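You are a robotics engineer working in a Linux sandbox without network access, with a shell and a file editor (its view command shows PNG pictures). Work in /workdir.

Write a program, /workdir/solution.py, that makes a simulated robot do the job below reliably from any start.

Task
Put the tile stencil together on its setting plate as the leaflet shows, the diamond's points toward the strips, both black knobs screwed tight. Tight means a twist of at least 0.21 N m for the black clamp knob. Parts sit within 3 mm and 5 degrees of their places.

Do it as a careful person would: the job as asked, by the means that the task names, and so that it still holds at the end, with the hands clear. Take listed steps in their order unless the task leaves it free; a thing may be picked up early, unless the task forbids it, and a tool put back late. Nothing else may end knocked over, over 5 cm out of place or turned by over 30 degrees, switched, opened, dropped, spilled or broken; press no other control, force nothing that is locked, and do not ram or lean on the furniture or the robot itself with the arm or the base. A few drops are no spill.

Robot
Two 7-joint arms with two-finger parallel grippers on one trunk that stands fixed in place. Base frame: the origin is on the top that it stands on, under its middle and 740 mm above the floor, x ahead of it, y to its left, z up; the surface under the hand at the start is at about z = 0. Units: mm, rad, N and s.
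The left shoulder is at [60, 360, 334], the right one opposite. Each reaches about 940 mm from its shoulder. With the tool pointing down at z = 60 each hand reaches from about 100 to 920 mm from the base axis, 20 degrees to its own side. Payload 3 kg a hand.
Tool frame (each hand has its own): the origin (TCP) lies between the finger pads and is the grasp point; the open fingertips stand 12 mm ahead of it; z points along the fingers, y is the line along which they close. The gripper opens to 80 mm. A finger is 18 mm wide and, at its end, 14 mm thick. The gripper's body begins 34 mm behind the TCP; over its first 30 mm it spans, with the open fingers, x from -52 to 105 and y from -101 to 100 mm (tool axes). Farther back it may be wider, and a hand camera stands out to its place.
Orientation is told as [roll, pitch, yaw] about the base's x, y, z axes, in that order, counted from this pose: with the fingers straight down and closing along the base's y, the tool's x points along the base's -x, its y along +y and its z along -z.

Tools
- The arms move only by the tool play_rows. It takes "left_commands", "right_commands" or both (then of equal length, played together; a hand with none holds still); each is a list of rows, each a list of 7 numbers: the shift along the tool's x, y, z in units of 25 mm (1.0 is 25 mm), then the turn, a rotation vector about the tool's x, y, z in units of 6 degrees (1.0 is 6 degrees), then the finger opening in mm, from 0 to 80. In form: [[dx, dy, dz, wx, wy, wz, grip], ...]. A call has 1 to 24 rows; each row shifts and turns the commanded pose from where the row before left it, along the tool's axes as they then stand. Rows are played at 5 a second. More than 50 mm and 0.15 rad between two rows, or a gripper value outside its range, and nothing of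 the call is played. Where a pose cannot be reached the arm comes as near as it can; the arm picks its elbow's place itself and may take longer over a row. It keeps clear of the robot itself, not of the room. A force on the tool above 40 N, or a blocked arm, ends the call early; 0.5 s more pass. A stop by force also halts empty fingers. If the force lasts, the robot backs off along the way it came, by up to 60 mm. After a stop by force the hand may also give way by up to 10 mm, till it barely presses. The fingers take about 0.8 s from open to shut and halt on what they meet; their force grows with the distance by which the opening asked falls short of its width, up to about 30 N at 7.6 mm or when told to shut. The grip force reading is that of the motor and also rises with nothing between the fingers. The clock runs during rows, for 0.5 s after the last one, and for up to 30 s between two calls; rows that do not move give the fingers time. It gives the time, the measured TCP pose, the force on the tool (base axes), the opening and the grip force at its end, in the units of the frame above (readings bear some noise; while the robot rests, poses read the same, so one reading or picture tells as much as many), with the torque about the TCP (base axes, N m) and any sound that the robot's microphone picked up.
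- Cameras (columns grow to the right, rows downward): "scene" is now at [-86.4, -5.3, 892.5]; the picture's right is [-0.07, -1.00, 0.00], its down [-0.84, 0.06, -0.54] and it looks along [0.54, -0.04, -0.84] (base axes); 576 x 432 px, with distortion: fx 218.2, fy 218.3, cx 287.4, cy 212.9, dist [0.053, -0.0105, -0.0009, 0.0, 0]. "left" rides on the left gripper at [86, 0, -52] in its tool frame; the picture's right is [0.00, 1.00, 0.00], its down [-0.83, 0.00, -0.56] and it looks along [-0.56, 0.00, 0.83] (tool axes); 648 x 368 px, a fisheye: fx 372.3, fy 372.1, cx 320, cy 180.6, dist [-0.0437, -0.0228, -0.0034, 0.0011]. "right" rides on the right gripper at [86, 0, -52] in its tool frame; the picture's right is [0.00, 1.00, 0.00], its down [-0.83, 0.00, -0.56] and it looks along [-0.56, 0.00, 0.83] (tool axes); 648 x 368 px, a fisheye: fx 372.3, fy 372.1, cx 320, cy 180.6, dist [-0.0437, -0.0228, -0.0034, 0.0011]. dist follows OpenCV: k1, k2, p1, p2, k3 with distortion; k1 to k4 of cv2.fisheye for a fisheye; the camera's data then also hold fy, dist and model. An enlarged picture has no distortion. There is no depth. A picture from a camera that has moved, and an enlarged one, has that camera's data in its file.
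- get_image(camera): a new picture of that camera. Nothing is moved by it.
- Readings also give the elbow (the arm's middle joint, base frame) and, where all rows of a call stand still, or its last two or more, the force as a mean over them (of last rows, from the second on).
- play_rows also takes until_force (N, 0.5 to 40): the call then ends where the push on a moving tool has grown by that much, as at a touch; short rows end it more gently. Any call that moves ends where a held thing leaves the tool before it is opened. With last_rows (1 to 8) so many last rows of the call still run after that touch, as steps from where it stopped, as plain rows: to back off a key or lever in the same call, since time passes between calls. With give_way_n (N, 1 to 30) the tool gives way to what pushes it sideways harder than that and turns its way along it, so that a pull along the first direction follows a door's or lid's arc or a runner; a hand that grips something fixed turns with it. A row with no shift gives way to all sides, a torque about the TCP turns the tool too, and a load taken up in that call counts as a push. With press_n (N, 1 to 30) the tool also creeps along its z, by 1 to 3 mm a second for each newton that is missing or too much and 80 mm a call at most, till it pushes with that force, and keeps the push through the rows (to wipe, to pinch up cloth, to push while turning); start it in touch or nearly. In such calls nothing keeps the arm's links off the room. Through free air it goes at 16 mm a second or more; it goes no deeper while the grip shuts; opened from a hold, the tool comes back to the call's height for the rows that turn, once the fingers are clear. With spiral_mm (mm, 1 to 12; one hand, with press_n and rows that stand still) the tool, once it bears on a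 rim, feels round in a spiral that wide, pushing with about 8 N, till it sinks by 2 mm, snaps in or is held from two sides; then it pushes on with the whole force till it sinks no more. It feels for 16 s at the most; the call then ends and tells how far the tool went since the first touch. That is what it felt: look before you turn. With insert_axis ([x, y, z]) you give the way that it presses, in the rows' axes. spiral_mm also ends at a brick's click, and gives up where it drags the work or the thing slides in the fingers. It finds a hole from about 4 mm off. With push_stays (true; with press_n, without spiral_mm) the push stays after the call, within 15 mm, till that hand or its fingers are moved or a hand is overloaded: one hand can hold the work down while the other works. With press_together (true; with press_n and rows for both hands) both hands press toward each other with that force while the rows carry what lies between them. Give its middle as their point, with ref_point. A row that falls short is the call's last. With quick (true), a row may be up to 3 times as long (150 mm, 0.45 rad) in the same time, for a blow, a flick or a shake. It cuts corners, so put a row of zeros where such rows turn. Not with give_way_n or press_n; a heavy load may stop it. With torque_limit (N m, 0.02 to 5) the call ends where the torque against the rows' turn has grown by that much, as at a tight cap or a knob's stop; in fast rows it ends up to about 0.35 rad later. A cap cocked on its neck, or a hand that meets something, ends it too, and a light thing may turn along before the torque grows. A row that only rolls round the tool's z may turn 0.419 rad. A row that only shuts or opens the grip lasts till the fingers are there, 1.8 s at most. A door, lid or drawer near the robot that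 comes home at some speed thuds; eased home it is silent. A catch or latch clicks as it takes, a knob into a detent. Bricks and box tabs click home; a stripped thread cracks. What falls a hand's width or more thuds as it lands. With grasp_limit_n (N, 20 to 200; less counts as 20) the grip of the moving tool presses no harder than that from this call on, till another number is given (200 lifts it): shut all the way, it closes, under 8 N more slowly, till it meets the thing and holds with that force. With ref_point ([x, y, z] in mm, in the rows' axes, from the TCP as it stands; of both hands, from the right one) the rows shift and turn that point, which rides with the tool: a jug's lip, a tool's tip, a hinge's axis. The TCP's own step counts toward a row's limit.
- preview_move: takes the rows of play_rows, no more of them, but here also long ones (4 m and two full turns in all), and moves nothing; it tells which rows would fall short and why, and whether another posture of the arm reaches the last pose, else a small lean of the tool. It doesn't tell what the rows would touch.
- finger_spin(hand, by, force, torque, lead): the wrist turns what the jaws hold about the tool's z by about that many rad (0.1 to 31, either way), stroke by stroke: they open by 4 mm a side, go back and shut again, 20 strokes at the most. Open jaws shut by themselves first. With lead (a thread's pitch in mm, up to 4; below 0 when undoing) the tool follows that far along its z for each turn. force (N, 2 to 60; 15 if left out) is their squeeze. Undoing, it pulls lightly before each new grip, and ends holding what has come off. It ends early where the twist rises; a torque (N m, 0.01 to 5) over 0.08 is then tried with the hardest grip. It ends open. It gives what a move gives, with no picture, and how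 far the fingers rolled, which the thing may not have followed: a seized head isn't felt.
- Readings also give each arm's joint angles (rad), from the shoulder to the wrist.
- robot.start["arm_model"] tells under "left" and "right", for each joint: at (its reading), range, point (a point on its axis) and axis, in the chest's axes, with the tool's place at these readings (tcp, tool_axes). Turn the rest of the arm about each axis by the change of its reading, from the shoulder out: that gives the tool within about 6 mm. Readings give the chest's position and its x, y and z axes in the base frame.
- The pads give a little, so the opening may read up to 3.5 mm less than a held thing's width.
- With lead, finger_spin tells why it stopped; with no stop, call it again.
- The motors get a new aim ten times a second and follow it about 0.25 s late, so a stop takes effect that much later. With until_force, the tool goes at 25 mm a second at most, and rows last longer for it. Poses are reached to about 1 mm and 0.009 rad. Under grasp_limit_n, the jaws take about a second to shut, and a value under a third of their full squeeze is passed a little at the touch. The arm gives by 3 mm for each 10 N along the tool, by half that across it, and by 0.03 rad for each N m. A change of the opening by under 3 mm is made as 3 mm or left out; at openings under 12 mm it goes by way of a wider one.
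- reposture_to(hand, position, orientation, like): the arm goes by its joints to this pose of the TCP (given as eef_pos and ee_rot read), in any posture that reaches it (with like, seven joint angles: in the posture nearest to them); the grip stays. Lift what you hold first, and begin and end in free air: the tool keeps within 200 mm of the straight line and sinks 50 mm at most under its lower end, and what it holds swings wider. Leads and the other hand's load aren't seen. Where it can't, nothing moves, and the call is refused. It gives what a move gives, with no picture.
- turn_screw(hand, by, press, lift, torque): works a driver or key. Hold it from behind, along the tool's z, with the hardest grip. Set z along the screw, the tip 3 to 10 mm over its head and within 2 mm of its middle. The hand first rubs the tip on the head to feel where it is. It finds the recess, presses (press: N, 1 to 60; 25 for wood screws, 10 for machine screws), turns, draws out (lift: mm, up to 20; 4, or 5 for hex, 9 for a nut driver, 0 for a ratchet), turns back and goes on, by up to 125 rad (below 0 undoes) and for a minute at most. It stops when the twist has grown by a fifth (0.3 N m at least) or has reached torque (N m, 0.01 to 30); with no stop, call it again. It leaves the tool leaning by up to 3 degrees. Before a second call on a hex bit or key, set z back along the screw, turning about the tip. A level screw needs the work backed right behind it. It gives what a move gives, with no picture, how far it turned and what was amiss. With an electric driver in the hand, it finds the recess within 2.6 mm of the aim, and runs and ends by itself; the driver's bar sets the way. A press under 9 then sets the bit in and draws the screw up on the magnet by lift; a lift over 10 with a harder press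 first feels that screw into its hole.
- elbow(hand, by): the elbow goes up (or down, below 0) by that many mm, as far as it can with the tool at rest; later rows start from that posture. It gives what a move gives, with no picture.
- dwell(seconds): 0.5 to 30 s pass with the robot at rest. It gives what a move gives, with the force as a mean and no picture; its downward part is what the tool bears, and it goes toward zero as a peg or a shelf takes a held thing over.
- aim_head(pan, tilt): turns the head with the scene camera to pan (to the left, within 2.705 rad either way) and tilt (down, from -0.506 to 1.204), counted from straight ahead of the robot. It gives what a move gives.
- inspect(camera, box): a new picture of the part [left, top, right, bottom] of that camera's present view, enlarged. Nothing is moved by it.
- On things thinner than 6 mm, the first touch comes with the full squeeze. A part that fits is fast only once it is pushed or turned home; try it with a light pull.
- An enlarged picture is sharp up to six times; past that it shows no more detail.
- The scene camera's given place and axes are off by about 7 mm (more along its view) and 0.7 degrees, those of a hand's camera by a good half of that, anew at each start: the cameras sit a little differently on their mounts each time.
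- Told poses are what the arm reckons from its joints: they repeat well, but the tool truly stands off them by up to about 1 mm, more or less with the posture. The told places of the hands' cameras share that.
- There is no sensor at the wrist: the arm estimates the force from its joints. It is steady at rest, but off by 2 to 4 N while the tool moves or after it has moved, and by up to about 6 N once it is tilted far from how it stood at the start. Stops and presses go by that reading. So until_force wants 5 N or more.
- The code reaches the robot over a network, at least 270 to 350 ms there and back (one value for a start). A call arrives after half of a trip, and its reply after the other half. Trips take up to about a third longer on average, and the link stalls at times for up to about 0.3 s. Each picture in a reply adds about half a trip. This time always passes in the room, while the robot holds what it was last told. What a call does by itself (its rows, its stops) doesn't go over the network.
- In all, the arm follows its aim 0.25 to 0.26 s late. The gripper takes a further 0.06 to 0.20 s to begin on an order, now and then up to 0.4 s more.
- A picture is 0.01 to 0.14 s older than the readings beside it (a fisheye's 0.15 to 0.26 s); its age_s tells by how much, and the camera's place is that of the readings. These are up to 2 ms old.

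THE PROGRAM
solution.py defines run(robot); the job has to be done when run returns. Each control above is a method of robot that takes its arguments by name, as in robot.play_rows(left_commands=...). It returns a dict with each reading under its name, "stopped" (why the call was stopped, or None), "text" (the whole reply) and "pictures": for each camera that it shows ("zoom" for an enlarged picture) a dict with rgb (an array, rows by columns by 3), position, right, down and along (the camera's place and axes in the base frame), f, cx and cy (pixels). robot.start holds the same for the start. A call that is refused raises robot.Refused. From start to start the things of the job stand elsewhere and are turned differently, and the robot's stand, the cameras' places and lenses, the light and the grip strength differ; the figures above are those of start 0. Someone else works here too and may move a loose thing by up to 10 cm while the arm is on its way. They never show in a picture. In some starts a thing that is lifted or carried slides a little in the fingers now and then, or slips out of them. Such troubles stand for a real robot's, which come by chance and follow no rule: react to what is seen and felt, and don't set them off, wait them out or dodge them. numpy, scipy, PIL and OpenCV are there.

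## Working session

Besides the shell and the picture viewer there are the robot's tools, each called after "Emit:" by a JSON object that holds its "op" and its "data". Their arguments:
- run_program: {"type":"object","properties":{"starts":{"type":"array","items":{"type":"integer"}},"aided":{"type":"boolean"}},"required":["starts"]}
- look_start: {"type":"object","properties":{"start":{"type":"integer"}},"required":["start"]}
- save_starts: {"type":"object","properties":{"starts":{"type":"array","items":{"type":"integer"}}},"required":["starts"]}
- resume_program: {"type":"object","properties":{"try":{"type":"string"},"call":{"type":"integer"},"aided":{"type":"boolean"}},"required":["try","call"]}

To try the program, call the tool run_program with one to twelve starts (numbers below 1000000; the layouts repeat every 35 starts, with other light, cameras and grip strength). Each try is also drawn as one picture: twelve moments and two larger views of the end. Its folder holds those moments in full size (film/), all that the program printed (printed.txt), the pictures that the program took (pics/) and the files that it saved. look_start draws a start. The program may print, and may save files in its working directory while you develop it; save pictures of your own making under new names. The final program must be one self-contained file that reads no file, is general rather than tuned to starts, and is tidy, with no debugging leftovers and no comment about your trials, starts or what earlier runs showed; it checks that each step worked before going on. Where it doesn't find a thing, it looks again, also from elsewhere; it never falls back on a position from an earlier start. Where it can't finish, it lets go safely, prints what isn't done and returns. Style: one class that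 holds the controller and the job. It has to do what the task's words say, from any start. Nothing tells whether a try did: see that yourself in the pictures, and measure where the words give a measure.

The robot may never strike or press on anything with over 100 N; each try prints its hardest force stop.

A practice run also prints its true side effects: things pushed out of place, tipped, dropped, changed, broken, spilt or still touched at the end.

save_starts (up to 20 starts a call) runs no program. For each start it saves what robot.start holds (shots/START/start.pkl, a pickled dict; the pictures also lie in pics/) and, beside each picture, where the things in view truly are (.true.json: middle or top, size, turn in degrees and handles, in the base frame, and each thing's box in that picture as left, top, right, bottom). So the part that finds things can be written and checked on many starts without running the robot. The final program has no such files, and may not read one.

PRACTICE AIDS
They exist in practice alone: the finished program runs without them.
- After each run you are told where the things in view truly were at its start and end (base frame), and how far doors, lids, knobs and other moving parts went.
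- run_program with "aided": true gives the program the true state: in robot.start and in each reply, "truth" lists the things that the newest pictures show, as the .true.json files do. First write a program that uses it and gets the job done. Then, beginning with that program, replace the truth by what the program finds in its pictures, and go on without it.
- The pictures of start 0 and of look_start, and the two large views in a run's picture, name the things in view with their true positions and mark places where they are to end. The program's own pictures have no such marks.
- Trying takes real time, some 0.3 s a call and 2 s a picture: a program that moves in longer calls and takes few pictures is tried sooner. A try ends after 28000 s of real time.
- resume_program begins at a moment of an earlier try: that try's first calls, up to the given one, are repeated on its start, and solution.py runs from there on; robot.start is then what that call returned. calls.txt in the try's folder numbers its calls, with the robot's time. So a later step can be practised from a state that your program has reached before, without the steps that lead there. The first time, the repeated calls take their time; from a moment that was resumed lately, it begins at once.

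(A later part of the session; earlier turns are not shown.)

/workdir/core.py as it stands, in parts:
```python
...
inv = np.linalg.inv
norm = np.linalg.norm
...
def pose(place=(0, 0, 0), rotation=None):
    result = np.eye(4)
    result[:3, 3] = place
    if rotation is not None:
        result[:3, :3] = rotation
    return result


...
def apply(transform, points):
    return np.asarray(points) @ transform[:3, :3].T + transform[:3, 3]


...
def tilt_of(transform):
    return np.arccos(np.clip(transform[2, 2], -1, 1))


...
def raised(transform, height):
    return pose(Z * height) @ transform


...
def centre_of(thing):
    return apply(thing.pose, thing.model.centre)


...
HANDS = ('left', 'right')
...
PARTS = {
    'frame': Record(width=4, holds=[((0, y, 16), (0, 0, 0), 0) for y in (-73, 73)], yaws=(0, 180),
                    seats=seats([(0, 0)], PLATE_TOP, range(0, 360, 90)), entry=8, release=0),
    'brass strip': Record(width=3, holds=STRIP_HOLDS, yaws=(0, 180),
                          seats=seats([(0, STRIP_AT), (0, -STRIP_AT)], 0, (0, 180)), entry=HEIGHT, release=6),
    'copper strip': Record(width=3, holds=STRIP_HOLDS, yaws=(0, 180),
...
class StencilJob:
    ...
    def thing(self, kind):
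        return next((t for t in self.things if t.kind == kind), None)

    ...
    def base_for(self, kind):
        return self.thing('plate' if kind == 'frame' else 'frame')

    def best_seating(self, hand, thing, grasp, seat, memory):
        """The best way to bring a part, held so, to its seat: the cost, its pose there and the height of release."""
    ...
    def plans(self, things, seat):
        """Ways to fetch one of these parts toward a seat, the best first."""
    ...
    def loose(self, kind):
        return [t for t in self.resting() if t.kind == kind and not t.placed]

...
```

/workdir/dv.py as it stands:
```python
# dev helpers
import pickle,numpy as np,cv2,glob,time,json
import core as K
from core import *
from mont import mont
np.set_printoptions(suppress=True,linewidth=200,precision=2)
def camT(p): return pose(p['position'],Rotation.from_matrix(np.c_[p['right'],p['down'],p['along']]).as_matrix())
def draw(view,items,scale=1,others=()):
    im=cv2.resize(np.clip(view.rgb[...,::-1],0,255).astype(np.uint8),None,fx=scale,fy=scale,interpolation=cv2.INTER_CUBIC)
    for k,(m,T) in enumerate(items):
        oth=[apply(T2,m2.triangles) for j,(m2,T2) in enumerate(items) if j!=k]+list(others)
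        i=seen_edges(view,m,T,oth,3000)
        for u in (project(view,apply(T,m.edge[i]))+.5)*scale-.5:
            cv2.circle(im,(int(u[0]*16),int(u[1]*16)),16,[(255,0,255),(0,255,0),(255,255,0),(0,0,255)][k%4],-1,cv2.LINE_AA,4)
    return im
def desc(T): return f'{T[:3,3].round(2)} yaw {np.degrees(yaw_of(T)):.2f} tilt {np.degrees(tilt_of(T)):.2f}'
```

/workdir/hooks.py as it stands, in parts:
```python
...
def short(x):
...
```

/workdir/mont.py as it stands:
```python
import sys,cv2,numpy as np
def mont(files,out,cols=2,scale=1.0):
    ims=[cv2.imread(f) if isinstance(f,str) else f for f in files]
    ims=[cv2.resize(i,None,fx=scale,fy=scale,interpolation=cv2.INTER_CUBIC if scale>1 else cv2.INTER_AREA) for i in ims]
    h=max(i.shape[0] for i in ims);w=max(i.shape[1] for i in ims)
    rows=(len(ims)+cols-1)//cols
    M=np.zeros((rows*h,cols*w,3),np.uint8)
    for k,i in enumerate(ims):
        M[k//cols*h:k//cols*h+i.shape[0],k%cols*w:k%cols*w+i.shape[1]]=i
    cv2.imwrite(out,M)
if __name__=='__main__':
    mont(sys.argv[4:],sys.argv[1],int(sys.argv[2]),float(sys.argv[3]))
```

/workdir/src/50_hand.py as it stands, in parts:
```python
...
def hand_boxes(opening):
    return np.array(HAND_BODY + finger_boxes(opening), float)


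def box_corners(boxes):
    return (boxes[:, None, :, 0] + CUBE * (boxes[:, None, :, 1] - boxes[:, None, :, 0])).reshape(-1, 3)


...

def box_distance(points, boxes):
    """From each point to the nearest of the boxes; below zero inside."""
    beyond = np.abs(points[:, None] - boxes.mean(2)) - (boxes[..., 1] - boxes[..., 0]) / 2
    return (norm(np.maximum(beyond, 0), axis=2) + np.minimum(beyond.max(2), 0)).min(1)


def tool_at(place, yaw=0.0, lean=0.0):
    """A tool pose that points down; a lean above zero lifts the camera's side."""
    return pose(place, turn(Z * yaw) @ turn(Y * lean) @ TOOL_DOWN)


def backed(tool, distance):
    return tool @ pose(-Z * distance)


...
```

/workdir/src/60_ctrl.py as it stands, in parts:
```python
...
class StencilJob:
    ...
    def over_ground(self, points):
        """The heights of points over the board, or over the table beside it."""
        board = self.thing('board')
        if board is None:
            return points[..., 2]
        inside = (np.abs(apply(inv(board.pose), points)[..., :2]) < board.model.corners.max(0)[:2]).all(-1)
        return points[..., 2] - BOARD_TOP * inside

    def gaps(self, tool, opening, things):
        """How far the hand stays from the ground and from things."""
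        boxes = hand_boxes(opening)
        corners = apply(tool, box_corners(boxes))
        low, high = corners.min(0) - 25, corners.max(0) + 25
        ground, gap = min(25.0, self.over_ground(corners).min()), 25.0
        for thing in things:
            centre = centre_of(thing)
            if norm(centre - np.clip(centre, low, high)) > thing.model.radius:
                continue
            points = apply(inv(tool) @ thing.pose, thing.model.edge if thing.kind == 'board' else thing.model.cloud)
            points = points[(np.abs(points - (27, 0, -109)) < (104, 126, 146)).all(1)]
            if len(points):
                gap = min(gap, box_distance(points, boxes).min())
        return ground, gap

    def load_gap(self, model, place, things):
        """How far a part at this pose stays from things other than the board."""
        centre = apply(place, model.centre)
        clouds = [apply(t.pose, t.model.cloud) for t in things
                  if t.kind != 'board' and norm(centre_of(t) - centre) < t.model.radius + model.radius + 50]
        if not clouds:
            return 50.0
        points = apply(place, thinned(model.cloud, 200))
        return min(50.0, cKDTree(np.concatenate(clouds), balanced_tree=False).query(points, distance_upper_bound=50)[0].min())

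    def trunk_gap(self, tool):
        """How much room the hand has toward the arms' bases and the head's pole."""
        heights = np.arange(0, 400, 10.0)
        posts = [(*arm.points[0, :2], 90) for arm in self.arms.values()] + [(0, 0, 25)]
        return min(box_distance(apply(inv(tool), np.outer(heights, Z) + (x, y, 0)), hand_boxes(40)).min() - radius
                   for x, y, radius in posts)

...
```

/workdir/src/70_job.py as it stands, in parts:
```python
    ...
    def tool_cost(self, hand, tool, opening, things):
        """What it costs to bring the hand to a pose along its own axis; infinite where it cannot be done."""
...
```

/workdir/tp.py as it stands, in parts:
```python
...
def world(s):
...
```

```bash
cd /workdir; cat src/70_job.py; cat hooks.py; cat tp.py
```

```text
    # ------------------------------------------------------------ planning

    def tool_cost(self, hand, tool, opening, things):
        """What it costs to bring the hand to a pose along its own axis; infinite where it cannot be done."""
        room = self.trunk_gap(tool)
        joints = posture(self.arms[hand], tool) if room > 0 else None
        if joints is None or solve(self.arms[hand], backed(tool, 70), joints) is None:
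            return np.inf
        ground, gap = np.min([self.gaps(backed(tool, distance), opening, things) for distance in (0, 15, 35)], 0)
        if min(ground, gap) < 0.8:
            return np.inf
        margin = np.minimum(joints - self.arms[hand].limits[:, 0], self.arms[hand].limits[:, 1] - joints)
        strain = np.maximum(0, 1 - margin / (0.3, 0.3, 0.3, 0.2, 0.3, 0.2, 0.6)).sum() + 2 * max(0, 1 - joints[3])
        return 2 / ground + 4 / gap + 2 * strain + 3 * max(0, 1 - room / 40) + abs(joints[2])

    def base_for(self, kind):
        return self.thing('plate' if kind == 'frame' else 'frame')

    def best_seating(self, hand, thing, grasp, seat, memory):
        """The best way to bring a part, held so, to its seat: the cost, its pose there and the height of release."""
        things, best = self.resting(thing), (np.inf, None, 0)
        if thing.kind == 'knob' and grasp[2, 2] > -0.99:
            return best
        for local in seat:
            place = self.base_for(thing.kind).pose @ local
            key = hand, (place @ grasp).round(2).tobytes()
            if key not in memory:
                opening = PARTS[thing.kind].width + 2
                lifts = (lift for lift in np.arange(0, PARTS[thing.kind].release + 0.1, 0.5)
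                         if min(self.gaps(raised(place, lift) @ grasp, opening, things)) > 1.5)
                lift = next(lifts, None) if tilt_of(place @ grasp) > 2.2 else None
                memory[key] = (np.inf, 0) if lift is None else (
                    self.tool_cost(hand, raised(place, lift + 3) @ grasp, opening, things), lift)
            cost, lift = memory[key]
            if thing.kind == 'frame':
                cost += 3 * abs(place[0, 0])
            if thing.kind in ('ring', 'knob'):
                cost += 0.2 * abs(np.arccos(np.clip(-(place @ grasp)[0, 0], -1, 1)))
            if cost < best[0]:
                best = cost, local, lift
        return best

    def free_spots(self, thing):
        """Places on the board, in easy reach, where a part can be put down."""
        board, things = self.thing('board'), self.resting(thing)
        spots = []
        for x, y in itertools.product(range(-90, 121, 30), range(-360, 361, 30)):
            place = board.pose @ flat(x, y, BOARD_TOP)
            reach = min(norm(place[:2, 3] - arm.points[0, :2]) for arm in self.arms.values())
            room = self.load_gap(thing.model, place, things)
            if room > 20 and reach > 290:
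                spots.append((-room + 0.03 * norm(centre_of(thing) - place[:3, 3]) + 0.05 * abs(x), x, y))
        return [apply(board.pose, (x, y, BOARD_TOP)) for _, x, y in sorted(spots)[:3]]

    def best_rest(self, hand, thing, grasp, memory):
        """The best way to put a part down nearer to upright and within easy reach: the cost and its pose."""
        if id(thing) not in memory:
            memory[id(thing)] = self.free_spots(thing)
        tilts = {0: 0, 15: 1, -15: 1}
        if tilt_of(thing.pose) > 2.0:
            tilts.update({90: 3, -90: 3, 105: 4, -105: 4})
        best = np.inf, None
        for (tilt, cost), spot, yaw in itertools.product(tilts.items(), memory[id(thing)], range(0, 360, 45)):
            if abs(grasp.lean + tilt) > 50 or cost >= best[0]:
                continue
            rotation = turn(Z * np.radians(yaw)) @ turn(Y * np.radians(tilt)) @ turn(-Z * grasp.yaw)
            place = pose(spot - Z * (thing.model.corners @ rotation[2]).min(), rotation)
            key = hand, (place @ grasp.tool).round(2).tobytes()
            if key not in memory:
                memory[key] = self.tool_cost(hand, place @ grasp.tool, grasp.width + 14, self.resting(thing))
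            if cost + memory[key] < best[0]:
                best = cost + memory[key], place
        return best

    def plans(self, things, seat):
        """Ways to fetch one of these parts toward a seat, the best first."""
        queue, memory = [], {}
        for thing, hand in itertools.product(things, HANDS):
            for grasp in grasps(thing.kind):
                tool = thing.pose @ grasp.tool
                if tilt_of(tool) > 2.2:
                    distance, angle = apart(self.arms[hand].at, backed(tool, LOOK_BACK))
                    change = 3.0 if self.arms[hand].parked else min(1.0, distance / 60 + angle) + 0.1 * angle
                    plan = Record(thing=thing, hand=hand, grasp=grasp, tool=tool, stage='pick', rest=None)
                    queue.append((grasp.cost + change + np.pi - tilt_of(tool), len(queue), plan))
        heapq.heapify(queue)
        while queue:
            cost, order, plan = heapq.heappop(queue)
            if plan.stage == 'ready':
                yield plan
                continue
            if plan.stage == 'pick':
                plan.stage = 'seat'
                extra = self.tool_cost(plan.hand, plan.tool, plan.grasp.width + STRADDLE, self.resting())
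            elif plan.stage == 'seat':
                extra = self.best_seating(plan.hand, plan.thing, plan.grasp.tool, seat, memory)[0]
                plan.stage, extra = ('ready', extra) if extra < np.inf else ('rest', 12)
            else:
                plan.stage = 'ready'
                extra, plan.rest = self.best_rest(plan.hand, plan.thing, plan.grasp, memory)
            if extra < np.inf:
                heapq.heappush(queue, (cost + extra, order, plan))

    # ------------------------------------------------------------ taking and putting down

    def loose(self, kind):
        return [t for t in self.resting() if t.kind == kind and not t.placed]

    def approach(self, kind, seat):
        """Brings a hand over a part, measures it and returns the plan for taking it."""
        choice, seen_by = self.loose(kind), None
        for _ in range(6):
            for plan in itertools.islice(self.plans(choice, seat), 40):
                arm, above = self.arms[plan.hand], backed(plan.tool, LOOK_BACK)
                distance, angle = apart(arm.at, above)
                if seen_by == plan.hand and distance < 40 and angle < 0.5:
                    if self.in_reach(plan.hand, [backed(plan.tool, 30), plan.tool]):
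                        return plan
                elif self.travel(plan.hand, above, [plan.tool]):
                    break
            else:
                raise Setback(f'no way to take a {kind}')
            view = self.look(plan.hand)
            choice, seen_by = [plan.thing], plan.hand
            if not self.observe(plan.thing, view, 25):
                raise Setback(f'the {kind} is not where it was')
            for other in self.resting(plan.thing):
                near = norm(centre_of(other) - plan.tool[:3, 3]) < 90 + other.model.radius
                if near and other.kind in PARTS and not other.placed:
                    self.observe(other, view, 15)
        raise Setback(f'found no steady grasp of the {kind}')

    def measure_hold(self, hand, view):
        """Measures how the part sits in the fingers."""
        arm = self.arms[hand]
        axes = np.kron(np.eye(2), view.tool[:3, :3])
        sigma = axes @ np.diag(np.square((4, 1.5, 4, 0.05, 0.2, 0.05))) @ axes.T
        others = triangles_in(t for t in self.resting() if t.kind != 'board')
        found = measure(arm.load.model, view.tool @ arm.hold, view, others, 3, sigma)
        if found.score < 0.55:
            for x, z, angle in itertools.product((0, -6, 6), (0, 6), (0, -0.1, 0.1, -0.25, 0.25, -0.5, 0.5)):
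                slid = view.tool @ pose((x, 0, z), turn(Y * angle)) @ arm.hold
                found = max(found, measure(arm.load.model, slid, view, others, 4, sigma), key=lambda f: f.score)
        if found.score < 0.35:
            raise Setback(f'the {arm.load.kind} is not in the fingers')
        arm.hold = inv(view.tool) @ found.pose
        arm.load.pose = found.pose

    def take(self, plan):
        hand, arm = plan.hand, self.arms[plan.hand]
        arm.grip = min(80.0, plan.grasp.width + STRADDLE)
        self.move(hand, [backed(plan.tool, 32)], stride=15, rest=2)
        if self.feel(hand, plan.tool) > 2.5:
            raise Setback(f'the fingers met something on the way to the {plan.thing.kind}')
        opening = self.set_grip(hand, 0.0)
        if not -5 < opening - plan.grasp.width < 3.5:
            raise Setback(f'the fingers missed the {plan.thing.kind}')
        arm.load, arm.hold = plan.thing, inv(plan.grasp.tool)
        lifted = raised(arm.at, 14)
        self.move(hand, stops_along(arm.at, [lifted], 5)[1:] + [backed(lifted, 35)], stride=12, rest=2)
        self.measure_hold(hand, self.look(hand))

    def let_go(self, hand, width):
        """Opens the fingers a little and draws the hand back to where it sees the part."""
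        arm = self.arms[hand]
        arm.load.pose = canonical(arm.load.kind, arm.at @ arm.hold)
        arm.load = None
        self.set_grip(hand, width + 12)
        self.move(hand, [backed(arm.at, 24)], stride=8)
        arm.grip = 80.0
        self.move(hand, [backed(arm.at, 36)], stride=18, rest=2)

    def put_down(self, plan):
        hand, arm = plan.hand, self.arms[plan.hand]
        tool = plan.rest @ plan.grasp.tool
        if not self.travel(hand, raised(tool, 25), [tool]):
            raise Setback(f'no way to put the {plan.thing.kind} down')
        self.measure_hold(hand, self.look(hand))
        height = self.over_ground(apply(arm.at @ arm.hold, plan.thing.model.corners)).min()
        self.feel(hand, raised(arm.at, -height), 6.0)
        self.let_go(hand, plan.grasp.width)
        self.observe(plan.thing, self.look(hand), 40)

    # ------------------------------------------------------------ assembling

    def measure_base(self, base, view, hand=None):
        """Measures the plate, or the frame on it, and moves the parts that it holds along with it."""
        others = triangles_in(t for t in self.resting(base) if t.kind != 'board')
        if hand:
            others.append(apply(view.tool @ self.arms[hand].hold, self.arms[hand].load.model.triangles))
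        found = measure(base.model, base.pose, view, others, 3, (3, 3, 0.5, 0.003, 0.003, 0.03))
        if found.score < 0.3:
            raise Setback(f'the {base.kind} is not where it was')
        change = found.pose @ inv(base.pose)
        for thing in self.things:
            if thing is base or thing.placed:
                thing.pose = change @ thing.pose

    def insert(self, hand, seat):
        """Lines the held part up over its seat by sight and lowers it in."""
        arm = self.arms[hand]
        thing, part, base = arm.load, PARTS[arm.load.kind], self.base_for(arm.load.kind)
        cost, local, release = self.best_seating(hand, thing, inv(arm.hold), seat, {})
        if local is None:
            raise Setback(f'the {thing.kind} cannot be seated as it is held')

        def tool_for(height):
            return raised(base.pose @ local, height) @ inv(arm.hold)

        if not self.travel(hand, tool_for(part.entry + 20), [tool_for(release)]):
            raise Setback(f'no way to the seat of the {thing.kind}')
        for attempt in range(4):
            for glance in range(5):
                view = self.look(hand)
                self.measure_hold(hand, view)
                self.measure_base(base, view, hand)
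                miss = apply(inv(base.pose @ local) @ view.tool @ arm.hold, thing.model.corners) - thing.model.corners
                if np.abs(miss[:, :2]).max() < 0.35 + 0.08 * glance and miss[:, 2].max() < part.entry + 5:
                    break
                detour = [raised(arm.at, 3)] if miss[:, 2].min() < part.entry + 5 else []
                self.move(hand, detour + [tool_for(part.entry + 6), tool_for(part.entry + 2.5)], stride=8, rest=2)
            if self.feel(hand, tool_for(release)) < (part.entry - release) / 2 or thing.kind == 'knob':
                return local
            self.move(hand, [tool_for(part.entry + 2.5)], stride=5, rest=2)
        raise Setback(f'the {thing.kind} would not go in')

    def screw(self, hand):
        for _ in range(6):
            self.state = self.robot.finger_spin(hand=hand, by=31, force=20, torque=0.32, lead=1.0)
            self.arms[hand].at = self.told_pose(hand)
            print(self.state['text'][:400])
            if self.state['stopped']:
                break

    def check_seated(self, thing, local, view):
        base = self.base_for(thing.kind)
        thing.pose = base.pose @ local
        self.measure_base(base, view)
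        place = base.pose @ local
        others = triangles_in(t for t in self.resting(thing) if t.kind != 'board')
        found = max((measure(thing.model, raised(place, height), view, others, 3, (2, 2, 5, 0.1, 0.1, 0.1))
                     for height in (0, 4, 8)), key=lambda f: f.score)
        miss = apply(inv(place) @ found.pose, thing.model.corners) - thing.model.corners
        print('seated', thing.kind, round(found.score, 2), np.abs(miss).max(0).round(1))
        thing.pose = found.pose if thing.kind == 'frame' else place
        thing.placed = True

    def install(self, kind, seat):
        for attempt in range(6):
            plan = self.approach(kind, seat)
            self.take(plan)
            if plan.rest is not None:
                self.put_down(plan)
                continue
            local = self.insert(plan.hand, seat)
            if kind == 'knob':
                self.screw(plan.hand)
            self.let_go(plan.hand, plan.grasp.width)
            self.check_seated(plan.thing, local, self.look(plan.hand))
            return

    def run(self):
        self.take_stock(self.find_bench())
        self.things += [new_thing('holder', t.pose) for t in self.things if 'strip' in t.kind and tilt_of(t.pose) < 0.5]
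        for kind, part in PARTS.items():
            for seat in part.seats:
                self.install(kind, seat)
        for hand in HANDS:
            self.park(hand)


def run(robot):
    StencilJob(robot).run()
# dev only: logs what the job does to log.txt and keeps its pictures with the world state
import core as K, numpy as np, pickle, time, functools, traceback, copy, os
from core import *
np.set_printoptions(suppress=True,linewidth=200,precision=2)
LOG=None;DEPTH=[0];JOB=[None];N=[0]
def log(*a):
    global LOG
    if LOG is None: LOG=open('log.txt','a')
    c=JOB[0].state['clock'] if JOB[0] is not None and hasattr(JOB[0],'state') else 0
    print(f'{c:6.1f}','  '*DEPTH[0]+' '.join(str(x) for x in a),file=LOG,flush=True)
def D(T): return f'({T[0,3]:.1f},{T[1,3]:.1f},{T[2,3]:.1f} y{np.degrees(yaw_of(T)):.1f} t{np.degrees(tilt_of(T)):.1f})'
def short(x):
    if isinstance(x,np.ndarray) and x.shape==(4,4): return D(x)
    if isinstance(x,Record):
        if hasattr(x,'model'): return x.kind+D(x.pose)
        if hasattr(x,'grasp'): return f'plan[{x.hand} {short(x.thing)} tool{D(x.tool)} lean {x.grasp.lean} rest {short(x.rest)}]'
        if hasattr(x,'score'): return f'score {x.score:.2f} '+(D(x.pose) if x.pose is not None else '')
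        if hasattr(x,'rgb'): return f'view{getattr(x,"n","")}'
        return 'R'
    if isinstance(x,(list,tuple)): return '['+(','.join(short(y) for y in x) if len(x)<3 else f'{len(x)}..'+short(x[-1]))+']'
    if isinstance(x,float): return f'{x:.2f}'
    return str(x)
def wrap(name,after=None,enter=False):
    f=getattr(K.StencilJob,name,None)
    if f is None: return
    @functools.wraps(f)
    def g(self,*a,**k):
        JOB[0]=self;t=time.process_time();args=' '.join(short(x) for x in a)
        if enter: log(name,args);DEPTH[0]+=1
        try: r=f(self,*a,**k)
        except Exception as e:
            if enter: DEPTH[0]-=1
            log(name,'RAISED',repr(e));raise
        if enter: DEPTH[0]-=1
        t=time.process_time()-t
        x=after(self,r,*a) if after else ''
        if not enter or r is not None or x: log('=' if enter else '',name,'' if enter else args,'->',short(r),x or '',f'[{t:.1f}s]' if t>1 else '')
        return r
    setattr(K.StencilJob,name,g)
class Spy:
    def __init__(s,r): s._r=r;s.start=r.start;s.Refused=r.Refused;s.calls=0;s.pic=None;s.truth=None
    def __getattr__(s,n):
        f=getattr(s._r,n)
        def g(**k):
            s.calls+=1
            try: r=f(**k)
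            except s.Refused as e: log('#',s.calls,n,'REFUSED',e);raise
            if r.get('pictures'): s.pic=r['pictures'];s.truth=r.get('truth')
            if n=='preview_move' and 'every row' not in r['text']: log('#',s.calls,'preview',r['text'][:170])
            elif r.get('stopped') or n=='finger_spin': log('#',s.calls,n,r.get('stopped'),'|',r['text'].split('clock')[0][:500].replace('\n',' ') if n=='finger_spin' else '',[(k,v) for k,v in r.items() if not k.startswith(('left_','right_','chest','head')) and k not in('text','pictures','clock','stopped','truth')])
            elif r.get('sound') or 'sound' in r['text']: log('#',s.calls,n,[l for l in r['text'].split('\n') if 'sound' in l])
            return r
        return g
def snapshot(j): return dict(things=[(t.kind,t.pose.copy(),t.placed) for t in j.things],arms={h:dict(mount=a.mount,hold=a.hold,load=next((i for i,t in enumerate(j.things) if t is a.load),None),grip=a.grip,parked=a.parked,at=a.at) for h,a in j.arms.items()},scene_fix=j.scene_fix)
def after_look(j,v,hand):
    N[0]+=1;v.n=N[0]
    pickle.dump(dict(snapshot(j),hand=hand,pic=j.robot.pic[hand],opening=j.state[hand+'_opening'],truth=j.robot.truth,call=j.robot.calls),open(f'look{N[0]:03d}.pkl','wb'))
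    return f'call {j.robot.calls} tool{D(v.tool)} q{j.joints(hand)} F{j.state[hand+"_ft_force"]}'
def install():
    for n in ('find_bench','approach','take','put_down','insert','screw','install','recover','hand_over','press_home','search','tidy_up'): wrap(n,enter=True)
    wrap('calibrate',lambda j,r,h:f'mount {j.arms[h].mount[:3,3]} {turn_of(j.arms[h].mount)*1000} plate {D(j.thing("plate").pose)}',True)
    wrap('take_stock',lambda j,r,v:'; '.join(short(t) for t in j.things))
    wrap('look',after_look)
    wrap('travel');wrap('observe',lambda j,r,t,*a:short(t));wrap('feel',lambda j,r,h,*a:f'at{D(j.arms[h].at)} F{j.state[h+"_ft_force"]}');wrap('set_grip');wrap('reposture');wrap('check_seated')
    wrap('measure_hold',lambda j,r,h,v:f'hold{D(j.arms[h].hold)} world{D(j.arms[h].load.pose)} {LAST[0]}')
    wrap('measure_base',lambda j,r,b,*a:short(b)+' '+LAST[0])
    m=K.measure
    def measure(*a,**k):
        r=m(*a,**k);LAST[0]=f'met {r.met:.2f} col {r.colour:.2f} sh {r.share:.2f}';return r
    K.measure=measure
LAST=['']
def run(robot):
    install();t=time.process_time()
    try: K.run(Spy(robot))
    except Exception: log(traceback.format_exc());print(traceback.format_exc()[-400:])
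    log('cpu',time.process_time()-t)
# offline planner test on saved truths
from dv import *
import sys,hooks
from hooks import short
NAME={'setting plate':'plate','stencil frame':'frame','brass ring':'ring','copper diamond':'diamond','stencil handle':'handle','black clamp knob':'knob','stencil leaflet':'leaflet','stencil ware board':'board'}
def world(s):
    st=pickle.load(open(f'shots/{s}/start.pkl','rb'));j=StencilJob(Record(start=st))
    t=json.load(open(f'shots/{s}/pics/000_scene.true.json'));th=t['things'] if isinstance(t,dict) else t
    for x in sorted(th,key=lambda x:'board' not in x['name']):
        k=NAME.get(x['name'],x['name']);m=MODELS[k];c=np.array(x['centre']);yaw=np.radians(x['yaw'])
        if k in('board','leaflet'): yaw+=np.pi/2
        R=turn(Z*yaw)
        if x['tilt']>=45: R=R@turn(X*np.radians(x['tilt']))
        elif x['tilt']: R=turn(Y*np.radians(x['tilt'])*(-1 if c[0]<300 else 1))@R
        T=pose(c-R@m.centre,R)
        if k=='leaflet': T=flat(c[0]-96.5,c[1],0,yaw)
        elif k=='board': T=flat(c[0],c[1],0,yaw)
        else: T=j.settled(k,T,c+Z*1000,12)
        j.things.append(new_thing(k,T))
    j.things+=[new_thing('holder',t.pose) for t in j.things if 'strip' in t.kind]
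    for h in HANDS: j.arms[h].parked=True;j.arms[h].at=forward(j.arms[h],READY)[0];j.state[h+'_joint angles']=READY
    return j
if __name__=='__main__':
  for s in map(int,sys.argv[1:]):
    j=world(s);line='';t0=time.time()
    for kind,part in PARTS.items():
        for seat in part.seats:
            for n in range(4):
                t=time.time();p=next(j.plans(j.loose(kind),seat),None) if j.loose(kind) else None
                if p is None: line+=f'{kind} NONE{[centre_of(t).round() for t in j.loose(kind)]}; ';break
                for h in HANDS: j.arms[h].parked=h!=p.hand
                line+=f'{kind[:3]} {p.hand[0]}{p.grasp.lean}'+(f'({time.time()-t:.0f}s)' if time.time()-t>1.5 else '')
                if p.rest is not None: p.thing.pose=canonical(kind,p.rest if abs(tilt_of(p.rest))>1 else flat(*p.rest[:2,3],12));line+=f' rest{np.degrees(tilt_of(p.rest)):.0f}> ';continue
                c,local,lift=j.best_seating(p.hand,p.thing,p.grasp.tool,seat,{});p.thing.pose=j.base_for(kind).pose@local;p.thing.placed=True;line+=f'/{lift:.0f}; ';break
    print(s,f'{time.time()-t0:.0f}s',line)
```

```bash
cd /workdir; cat dv.py; cat build.sh; ./build.sh; cat > prof.py <<'E'
import cProfile,pstats,signal,sys
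from tp import *
s=int(sys.argv[1])
j=world(s)
def go():
    for kind,part in PARTS.items():
        for seat in part.seats:
            t=time.time();p=next(j.plans(j.loose(kind),seat),None)
            print(kind,short(p),f'{time.time()-t:.1f}',flush=True)
            if p is None: continue
            for h in HANDS: j.arms[h].parked=h!=p.hand
            if p.rest is not None: 
                p.thing.pose=j.base_for(kind).pose@seat[0];p.thing.placed=True;continue
            c,local,lift=j.best_seating(p.hand,p.thing,p.grasp.tool,seat,{});p.thing.pose=j.base_for(kind).pose@local;p.thing.placed=True
def h(*a): raise KeyboardInterrupt
signal.signal(signal.SIGALRM,h);signal.alarm(100)
pr=cProfile.Profile();pr.enable()
try: go()
except KeyboardInterrupt: pass
pr.disable();pstats.Stats(pr).sort_stats('cumtime').print_stats(22)
E
timeout 150 python3 -u prof.py 4 2>&1 | cut -c1-170
```

```text
# dev helpers
import pickle,numpy as np,cv2,glob,time,json
import core as K
from core import *
from mont import mont
np.set_printoptions(suppress=True,linewidth=200,precision=2)
def camT(p): return pose(p['position'],Rotation.from_matrix(np.c_[p['right'],p['down'],p['along']]).as_matrix())
def draw(view,items,scale=1,others=()):
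    im=cv2.resize(np.clip(view.rgb[...,::-1],0,255).astype(np.uint8),None,fx=scale,fy=scale,interpolation=cv2.INTER_CUBIC)
    for k,(m,T) in enumerate(items):
        oth=[apply(T2,m2.triangles) for j,(m2,T2) in enumerate(items) if j!=k]+list(others)
        i=seen_edges(view,m,T,oth,3000)
        for u in (project(view,apply(T,m.edge[i]))+.5)*scale-.5:
            cv2.circle(im,(int(u[0]*16),int(u[1]*16)),16,[(255,0,255),(0,255,0),(255,255,0),(0,0,255)][k%4],-1,cv2.LINE_AA,4)
    return im
def desc(T): return f'{T[:3,3].round(2)} yaw {np.degrees(yaw_of(T)):.2f} tilt {np.degrees(tilt_of(T)):.2f}'
#!/bin/bash
cd /workdir; cat src/[0-9]*.py > core.py
frame plan[right frame(434.0,-206.0,12.0 y172.0 t0.0) tool(444.2,-133.7,28.0 y172.0 t180.0) lean 0 rest None] 1.0
brass strip plan[left brass strip(413.0,415.0,12.0 y-90.0 t0.0) tool(413.0,415.0,33.5 y90.0 t180.0) lean 0 rest None] 1.0
brass strip plan[left brass strip(248.0,415.0,12.0 y-90.0 t0.0) tool(248.0,468.8,37.0 y-90.0 t150.0) lean 30 rest None] 1.0
copper strip plan[left copper strip(358.0,415.0,12.0 y-90.0 t0.0) tool(358.0,416.9,33.2 y-90.0 t165.0) lean 15 rest None] 0.6
copper strip plan[left copper strip(303.0,415.0,12.0 y-90.0 t0.0) tool(303.0,418.8,32.5 y-90.0 t150.0) lean 30 rest None] 0.8
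ring plan[left ring(272.0,-96.0,12.0 y50.0 t0.0) tool(272.0,-96.0,37.0 y-175.0 t180.0) lean 0 rest None] 32.2
ring plan[left ring(299.0,3.0,12.0 y-113.0 t0.0) tool(299.0,3.0,37.0 y127.0 t180.0) lean 0 rest None] 45.7
         9568278 function calls (9559631 primitive calls) in 100.001 seconds

   Ordered by: cumulative time
   List reduced from 151 to 22 due to restriction <22>

   ncalls  tottime  percall  cumtime  percall filename:lineno(function)
        1    0.007    0.007  100.001  100.001 /workdir/prof.py:5(go)
 8864/231    0.012    0.000   98.955    0.428 {built-in method builtins.next}
     6704    5.342    0.001   94.594    0.014 /workdir/core.py:752(gaps)
      103    0.023    0.000   86.211    0.837 /workdir/core.py:1020(best_seating)
       14    0.055    0.004   82.467    5.891 /workdir/core.py:1076(plans)
      478    0.041    0.000   81.049    0.170 /workdir/core.py:1030(<genexpr>)
    45493   17.264    0.000   79.583    0.002 /workdir/core.py:587(box_distance)
   343480   61.006    0.000   61.006    0.000 {method 'reduce' of 'numpy.ufunc' objects}
    71380    0.062    0.000   38.131    0.001 {method 'max' of 'numpy.ndarray' objects}
     1016    0.036    0.000   17.640    0.017 /workdir/core.py:1004(tool_cost)
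   104392    0.076    0.000    4.242    0.000 {method 'min' of 'numpy.ndarray' objects}
    53583    0.053    0.000    3.397    0.000 {method 'all' of 'numpy.ndarray' objects}
     1621    0.341    0.000    3.144    0.002 /workdir/core.py:629(solve)
   185430    2.846    0.000    2.872    0.000 /workdir/core.py:44(apply)
      890    0.039    0.000    2.459    0.003 /workdir/core.py:644(posture)
    12806    0.795    0.000    1.785    0.000 /workdir/core.py:618(forward)
   133590    0.866    0.000    0.866    0.000 {Rodrigues}
```

```bash
cd /workdir; python3 - <<'E'
s=open('src/50_hand.py').read()
old=s[s.index('def box_distance'):s.index('def tool_at')]
new='''def box_distance(points, boxes):
    """From the nearest of the points to the nearest of the boxes; below zero inside."""
    middle, half = (np.float32(side).T[..., None] for side in (boxes.mean(2), np.ptp(boxes, axis=2) / 2))
    beyond = np.abs(np.ascontiguousarray(points.T, np.float32)[:, None] - middle) - half
    deepest = beyond.max(0).min()
    return deepest if deepest < 0 else np.sqrt((np.maximum(beyond, 0) ** 2).sum(0).min())


'''
s=s.replace(old,new)
open('src/50_hand.py','w').write(s)
s=open('src/60_ctrl.py').read()
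old=s[s.index('    def gaps('):s.index('    def load_gap')]
new='''    def gaps(self, tool, opening, things, run_up=0.0):
        """How far the hand stays from the ground and from things, when it comes along its own axis."""
        boxes = hand_boxes(opening)
        boxes[:, 2, 0] -= run_up
        corners = apply(tool, box_corners(boxes))
        low, high = corners.min(0) - 16, corners.max(0) + 16
        clouds = [np.full((1, 3), 1e4)]
        for thing in things:
            centre = centre_of(thing)
            if norm(centre - np.clip(centre, low, high)) < thing.model.radius:
                cloud = thing.model.edge if thing.kind == 'board' else thing.model.cloud
                cloud = cloud[cloud @ thing.pose[2, :3] > low[2] - thing.pose[2, 3]]
                clouds.append(apply(inv(tool) @ thing.pose, cloud))
        return min(16.0, self.over_ground(corners).min()), min(16.0, box_distance(np.concatenate(clouds), boxes))

'''
s=s.replace(old,new)
s=s.replace("hand_boxes(40)).min() - radius","hand_boxes(40)) - radius")
open('src/60_ctrl.py','w').write(s)
s=open('src/70_job.py').read()
s=s.replace("ground, gap = np.min([self.gaps(backed(tool, distance), opening, things) for distance in (0, 15, 35)], 0)","ground, gap = self.gaps(tool, opening, things, 35)")
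old=s[s.index("            key = hand, (place @ grasp).round(2)"):s.index("            cost, lift = memory[key]")]
new='''            key = hand, *np.rint((place @ grasp) * 20).flat
            if key not in memory:
                memory[key] = self.release_height(hand, PARTS[thing.kind], place @ grasp, things)
'''
s=s.replace(old,new)
s=s.replace('''    def best_seating(''','''    def release_height(self, hand, part, tool, things):
        """The cost of bringing a held part down as far as the fingers can go, and its height over the seat then."""
        def is_free(height):
            return min(self.gaps(raised(tool, height), part.width + 2, things)) > 1.5

        low, high = 0.0, part.release
        if tilt_of(tool) < 2.2 or not is_free(high):
            return np.inf, 0.0
        if is_free(low):
            high = low
        while high - low > 0.5:
            low, high = (low, (low + high) / 2) if is_free((low + high) / 2) else ((low + high) / 2, high)
        return self.tool_cost(hand, raised(tool, high + 3), part.width + 2, things), high

    def best_seating(''')
s=s.replace("key = hand, (place @ grasp.tool).round(2).tobytes()","key = hand, grasp.width, *np.rint((place @ grasp.tool) * 20).flat")
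open('src/70_job.py','w').write(s)
E
./build.sh; timeout 150 python3 -u prof.py 4 2>&1 | cut -c1-170
```

```text
frame plan[right frame(434.0,-206.0,12.0 y172.0 t0.0) tool(444.2,-133.7,28.0 y172.0 t180.0) lean 0 rest None] 0.3
brass strip plan[left brass strip(413.0,415.0,12.0 y-90.0 t0.0) tool(413.0,415.0,33.5 y90.0 t180.0) lean 0 rest None] 0.4
brass strip plan[left brass strip(248.0,415.0,12.0 y-90.0 t0.0) tool(248.0,468.8,37.0 y-90.0 t150.0) lean 30 rest None] 0.4
copper strip plan[left copper strip(358.0,415.0,12.0 y-90.0 t0.0) tool(358.0,416.9,33.2 y-90.0 t165.0) lean 15 rest None] 0.3
copper strip plan[left copper strip(303.0,415.0,12.0 y-90.0 t0.0) tool(303.0,418.8,32.5 y-90.0 t150.0) lean 30 rest None] 0.4
ring plan[left ring(272.0,-96.0,12.0 y50.0 t0.0) tool(272.0,-96.0,37.0 y-175.0 t180.0) lean 0 rest None] 3.3
ring plan[left ring(299.0,3.0,12.0 y-113.0 t0.0) tool(299.0,3.0,37.0 y127.0 t180.0) lean 0 rest None] 2.1
ring plan[left ring(174.8,-99.0,6.2 y-0.0 t20.0) tool(168.1,-99.5,30.1 y165.5 t173.3) lean 15 rest None] 2.3
ring plan[left ring(183.0,-14.0,8.4 y0.0 t27.0) tool(175.4,-14.0,31.5 y-180.0 t177.0) lean 30 rest None] 2.0
diamond plan[left diamond(182.0,-178.0,8.5 y-86.6 t33.0) tool(172.1,-177.7,30.7 y-176.5 t176.3) lean 30 rest None] 0.3
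handle plan[left handle(559.0,472.0,-0.1 y-107.0 t0.0) tool(559.0,472.0,37.9 y163.0 t180.0) lean 0 rest None] 0.1
knob plan[left knob(262.0,-193.0,12.5 y-72.0 t0.0) tool(262.0,-193.0,32.0 y-177.0 t180.0) lean 0 rest None] 0.7
knob plan[left knob(158.0,-262.0,0.0 y-134.0 t0.0) tool(161.5,-258.4,20.0 y46.0 t180.0) lean 0 rest None] 1.0
         12909763 function calls (12900582 primitive calls) in 14.972 seconds

   Ordered by: cumulative time
   List reduced from 151 to 22 due to restriction <22>

   ncalls  tottime  percall  cumtime  percall filename:lineno(function)
        1    0.010    0.010   14.972   14.972 /workdir/prof.py:5(go)
10305/1150    0.003    0.000   13.427    0.012 {built-in method builtins.next}
       26    0.082    0.003   13.425    0.516 /workdir/core.py:1086(plans)
     3140    0.042    0.000    8.480    0.003 /workdir/core.py:1005(tool_cost)
      292    0.046    0.000    6.933    0.024 /workdir/core.py:1035(best_seating)
      678    0.006    0.000    6.851    0.010 /workdir/core.py:1021(release_height)
     5165    1.597    0.000    6.703    0.001 /workdir/core.py:754(gaps)
     3591    0.521    0.000    5.042    0.001 /workdir/core.py:631(solve)
     3651    0.025    0.000    4.487    0.001 /workdir/core.py:1023(is_free)
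     1976    0.043    0.000    3.906    0.002 /workdir/core.py:646(posture)
    14585    2.304    0.000    3.380    0.000 /workdir/core.py:587(box_distance)
    27757    1.291    0.000    2.883    0.000 /workdir/core.py:620(forward)
   287072    1.366    0.000    1.366    0.000 {Rodrigues}
   261291    0.111    0.000    1.292    0.000 /workdir/core.py:24(turn)
   151796    0.914    0.000    0.927    0.000 /workdir/core.py:44(apply)
   201761    0.905    0.000    0.905    0.000 {method 'reduce' of 'numpy.ufunc' objects}
     3140    0.016    0.000    0.797    0.000 /workdir/core.py:779(trunk_gap)
    80011    0.018    0.000    0.789    0.000 {built-in method builtins.min}
    12560    0.042    0.000    0.771    0.000 /workdir/core.py:783(<genexpr>)
    10512    0.031    0.000    0.770    0.000 /workdir/core.py:80(apart)
    33540    0.127    0.000    0.736    0.000 /workdir/core.py:693(grasps)
```

```bash
cd /workdir; export OMP_NUM_THREADS=1 OPENBLAS_NUM_THREADS=1; (timeout 400 python3 -u tp.py 0 1 2 3 5 6 7 8 9 10 11 12 > v/tp_a.txt 2>&1 &) ; timeout 400 python3 -u tp.py 24 23 17 13 14 15 16 18 19 20 21 22 > v/tp_b.txt 2>&1; sleep 20; cat v/tp_a.txt v/tp_b.txt | cut -c1-330
```

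```text
0 12s fra r0/0; bra l0/0; bra l30/0; cop l15/0; cop l30/0; rin l15(4s)/13; rin l0(2s)/11; rin l0/11; rin l0/11; dia l0/11; han l0/0; kno l0/0; kno l-15 rest0> kno l0/0; 
1 13s fra l0/0; bra l0/0; bra l30/0; cop l-15/0; cop l30/0; rin l15(5s)/13; rin l0/11; rin l0/11; rin l0/11; dia l0/11; han l0/0; kno l0(2s)/0; kno l0/0; 
2 12s fra l0/0; bra l0/0; bra r0/0; cop r0/0; cop r0/0; rin r0(2s)/11; rin r0(2s)/11; rin r15(3s)/13; rin r15(2s)/13; dia l0/11; han l0/0; kno l0/0; kno l0/0; 
3 15s fra r0/0; bra r-15/0; bra r0/0; cop r0/0; cop r0/0; rin r0(2s)/11; rin r0(2s)/11; rin r0(2s)/11; rin r30(3s)/15; dia l0/11; han l0/0; kno l0/0; kno l150(2s) rest105> knob NONE[array([ 344., -200.,   28.])]; 
5 16s fra l0/0; bra l0/0; bra r0/0; cop r0/0; cop r0/0; rin r15(4s)/13; rin r15(3s)/13; rin r30(3s)/15; rin l0(2s)/11; dia l0/11; han l0/0; kno l0/0; kno l-15 rest0> kno l0/0; 
6 13s fra l0/0; bra l0/0; bra l30/0; cop l15/0; cop l-30/0; rin l15(5s)/13; rin l0(2s)/11; rin l0(2s)/11; rin l-15(2s)/13; dia l0/11; han l0/0; kno l0/0; kno l0/0; 
7 17s fra l0/0; bra l0/0; bra r0/0; cop r0/0; cop r0/0; rin r15(4s)/13; rin r15(4s)/13; rin r30(3s)/15; rin l0(2s)/11; dia l0/11; han l0/0; kno l0/0; kno l0/0; 
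8 10s fra r0/0; bra l0/0; bra l30/0; cop l15/0; cop l30/0; rin l0(2s)/11; rin l0/11; rin l0/11; rin l30(2s)/15; dia l0/11; han l0/0; kno l0/0; kno l0/0; 
9 10s fra r0/0; bra l0/0; bra l30/0; cop l-15/0; cop l-30/0; rin l15(3s)/13; rin l0/11; rin l0/11; rin l0/11; dia l0/11; han l0/0; kno l0/0; kno l-15 rest0> kno l0/0; 
10 9s fra r0/0; bra l0/0; bra l30/0; cop l15/0; cop l-30/0; rin l0(2s)/11; rin l0/11; rin l0/11; rin l15(2s)/13; dia l0/11; han l0/0; kno l0/0; kno l0/0; 
11 10s fra r0/0; bra l0/0; bra l30/0; cop l-15/0; cop l30/0; rin l0(2s)/11; rin l0/11; rin l0/11; rin l15(2s)/13; dia l-15/13; han l0/0; kno l0/0; kno l0/0; 
12 13s fra l0/0; bra l0/0; bra r0/0; cop r0/0; cop r0/0; rin r0(2s)/11; rin r0(3s)/11; rin r15(2s)/13; rin r15(2s)/13; dia l0/11; han l0/0; kno l0/0; kno l0/0; 
24 11s fra l0/0; bra l0/0; bra l30/0; cop l-15/0; cop l-30/0; rin l0(3s)/11; rin l0(2s)/11; rin l0/11; rin l0/11; dia l0/11; han l0/0; kno l0/0; knob NONE[array([ 168., -236.,   14.])]; 
23 14s fra r0/0; bra l0/0; bra l30/0; cop l-15/0; cop l30/0; rin l0(2s)/11; rin l15(3s)/13; rin l0/11; rin l15(2s)/13; dia l0/11; han l0/0; kno l0/0; kno l45(2s) rest0> kno l0/0; 
17 18s fra l0/0; bra l0/0; bra r0/0; cop r0/0; cop r0/0; rin r15(4s)/13; rin r15(3s)/13; rin r30(3s)/15; rin r30(2s)/15; diamond NONE[array([ 174., -333.,   18.])]; han r-15/0; kno l0(2s)/0; kno l-15 rest0> kno l0/0; 
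13 14s fra r0/0; bra r0/0; bra r0/0; cop r0/0; cop r0/0; rin r0(3s)/11; rin r15(3s)/13; rin r30(3s)/15; rin l0(2s)/11; dia l0/11; han l0/0; kno l0/0; knob NONE[array([ 207., -381.,   12.])]; 
14 12s fra l0/0; bra l0/0; bra l30/0; cop l-15/0; cop l30/0; rin l0(2s)/11; rin l0(2s)/11; rin l0/11; rin l15(2s)/13; dia l0/11; han l0/0; kno l0/0; kno l0(2s)/0; 
15 13s fra r0/0; bra l0/0; bra l30/0; cop l15/0; cop l30/0; rin l0(2s)/11; rin l15(3s)/13; rin l0(2s)/11; rin l15(2s)/13; dia l0/11; han l0/0; kno l0/0; kno l0/0; 
16 9s fra r0/0; bra l0/0; bra l30/0; cop l15/0; cop l-30/0; rin l0(2s)/11; rin l0/11; rin l0/11; rin l0/11; dia l0/11; han l0/0; kno l0/0; kno l0/0; 
18 15s fra r0/0; bra r0/0; bra r0/0; cop r0/0; cop r0/0; rin r15(4s)/13; rin r15(3s)/13; rin r15(3s)/13; rin l0(2s)/11; dia l-30/15; han l0/0; kno l0/0; kno l0/0; 
19 10s fra l0/0; bra l0/0; bra l30/0; cop l15/0; cop l30/0; rin l15(3s)/13; rin l0(2s)/11; rin l0/11; rin l0/11; dia l15/13; han l0/0; kno l0/0; kno l0/0; 
20 10s fra r0/0; bra l0/0; bra l30/0; cop l-15/0; cop l-30/0; rin l0(2s)/11; rin l0/11; rin l0/11; rin l15(2s)/13; dia l0/11; han l0/0; kno l0/0; kno l0/0; 
21 13s fra r0/0; bra r0/0; bra r0/0; cop r0/0; cop r0/0; rin r0(3s)/11; rin r15(3s)/13; rin r15(2s)/13; rin r15(2s)/13; dia r30/15; han l0/0; kno l0/0; kno l0/0; 
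Traceback (most recent call last):
  File "/workdir/tp.py", line 29, in <module>
    t=time.time();p=next(j.plans(j.loose(kind),seat),None) if j.loose(kind) else None
                    ~~~~^^^^^^^^^^^^^^^^^^^^^^^^^^^^^^^^^^
  File "/workdir/core.py", line 1111, in plans
    extra, plan.rest = self.best_rest(plan.hand, plan.thing, plan.grasp, memory)
                       ~~~~~~~~~~~~~~^^^^^^^^^^^^^^^^^^^^^^^^^^^^^^^^^^^^^^^^^^^
  File "/workdir/core.py", line 1069, in best_rest
    memory[id(thing)] = self.free_spots(thing)
                        ~~~~~~~~~~~~~~~^^^^^^^
  File "/workdir/core.py", line 1059, in free_spots
    place = board.pose @ flat(x, y, BOARD_TOP)
            ^^^^^^^^^^
AttributeError: 'NoneType' object has no attribute 'pose'
```

Emit:
{"op": "run_program", "data": {"starts": [4], "aided": true}}

```text
start 4: the program ran to its end; ended at 436 s after 236 calls; force stops 0; side effects: sn ring is still touched; picture: runs/012_start4/film.png
truly, at the start (base frame, mm): setting plate middle [353.0, 150.0, 19.0], turned -90.0 degrees; stencil frame middle [434.0, -206.0, 31.0], turned 172.0 degrees; brass strip middle [248.0, 415.0, 23.0], turned -90.0 degrees; copper strip middle [303.0, 415.0, 23.0], turned -90.0 degrees; brass strip middle [413.0, 415.0, 23.0], turned -90.0 degrees; copper strip middle [358.0, 415.0, 23.0], turned -90.0 degrees; brass ring middle [299.0, 3.0, 23.0], turned -113.0 degrees; brass ring middle [272.0, -96.0, 23.0], turned 50.0 degrees; brass ring middle [178.0, -14.0, 19.0], turned -168.0 degrees; brass ring middle [171.0, -99.0, 18.0], turned -21.0 degrees; copper diamond middle [176.0, -178.0, 18.0], turned -86.0 degrees; stencil handle middle [559.0, 472.0, 25.0], turned -107.0 degrees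; black clamp knob middle [262.0, -193.0, 22.0], turned -72.0 degrees; black clamp knob middle [158.0, -262.0, 10.0], turned -134.0 degrees; stencil leaflet middle [635.0, 150.0, 133.0], turned -90.0 degrees
truly, at the end (base frame, mm): setting plate middle [353.0, 150.0, 19.0], turned -90.0 degrees; stencil frame middle [354.0, 150.0, 37.0], turned -90.0 degrees; brass strip middle [378.0, 150.0, 29.0], turned -90.0 degrees; copper strip middle [352.0, 126.0, 41.0], turned 0.0 degrees; brass strip middle [330.0, 150.0, 29.0], turned -90.0 degrees; copper strip middle [354.0, 174.0, 29.0], turned 180.0 degrees; brass ring middle [306.0, 198.0, 29.0], turned 129.0 degrees; brass ring middle [401.0, 198.0, 29.0], turned 46.0 degrees; brass ring middle [180.0, -10.0, 68.0], turned -168.0 degrees; brass ring middle [171.0, -99.0, 17.0], turned -21.0 degrees; copper diamond middle [176.0, -178.0, 18.0], turned -87.0 degrees; stencil handle middle [559.0, 472.0, 25.0], turned -107.0 degrees; black clamp knob middle [262.0, -193.0, 22.0], turned -72.0 degrees; black clamp knob middle [158.0, -262.0, 10.0], turned -134.0 degrees; stencil ware board middle [353.0, 150.0, 10.0], turned -90.0 degrees
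seated frame 0.65 [0.5 0.4 0.6]
seated brass strip 0.72 [0.1 0.6 0.3]
seated brass strip 0.72 [1.3 0.2 7.5]
seated copper strip 0.68 [0.6 0.4 1.4]
seated copper strip 0.69 [ 0.6  0.4 11.1]
seated ring 0.71 [1.2 0.5 1.3]
seated ring 0.71 [0.1 0.6 0.8]
 r=f(self,*a,**k)
           ~^^^^^^^^^^^^^
  File "/workdir/core.py", line 1266, in install
    local = self.insert(plan.hand, seat)
  File "/workdir/hooks.py", line 30, in g
    try: r=f(self,*a,**k)
           ~^^^^^^^^^^^^^
  File "/workdir/core.py", line 1216, in insert
    raise Setback(f'the {thing.kind} cannot be seated as it is held')
core.Setback: the ring cannot be seated as it is held
```

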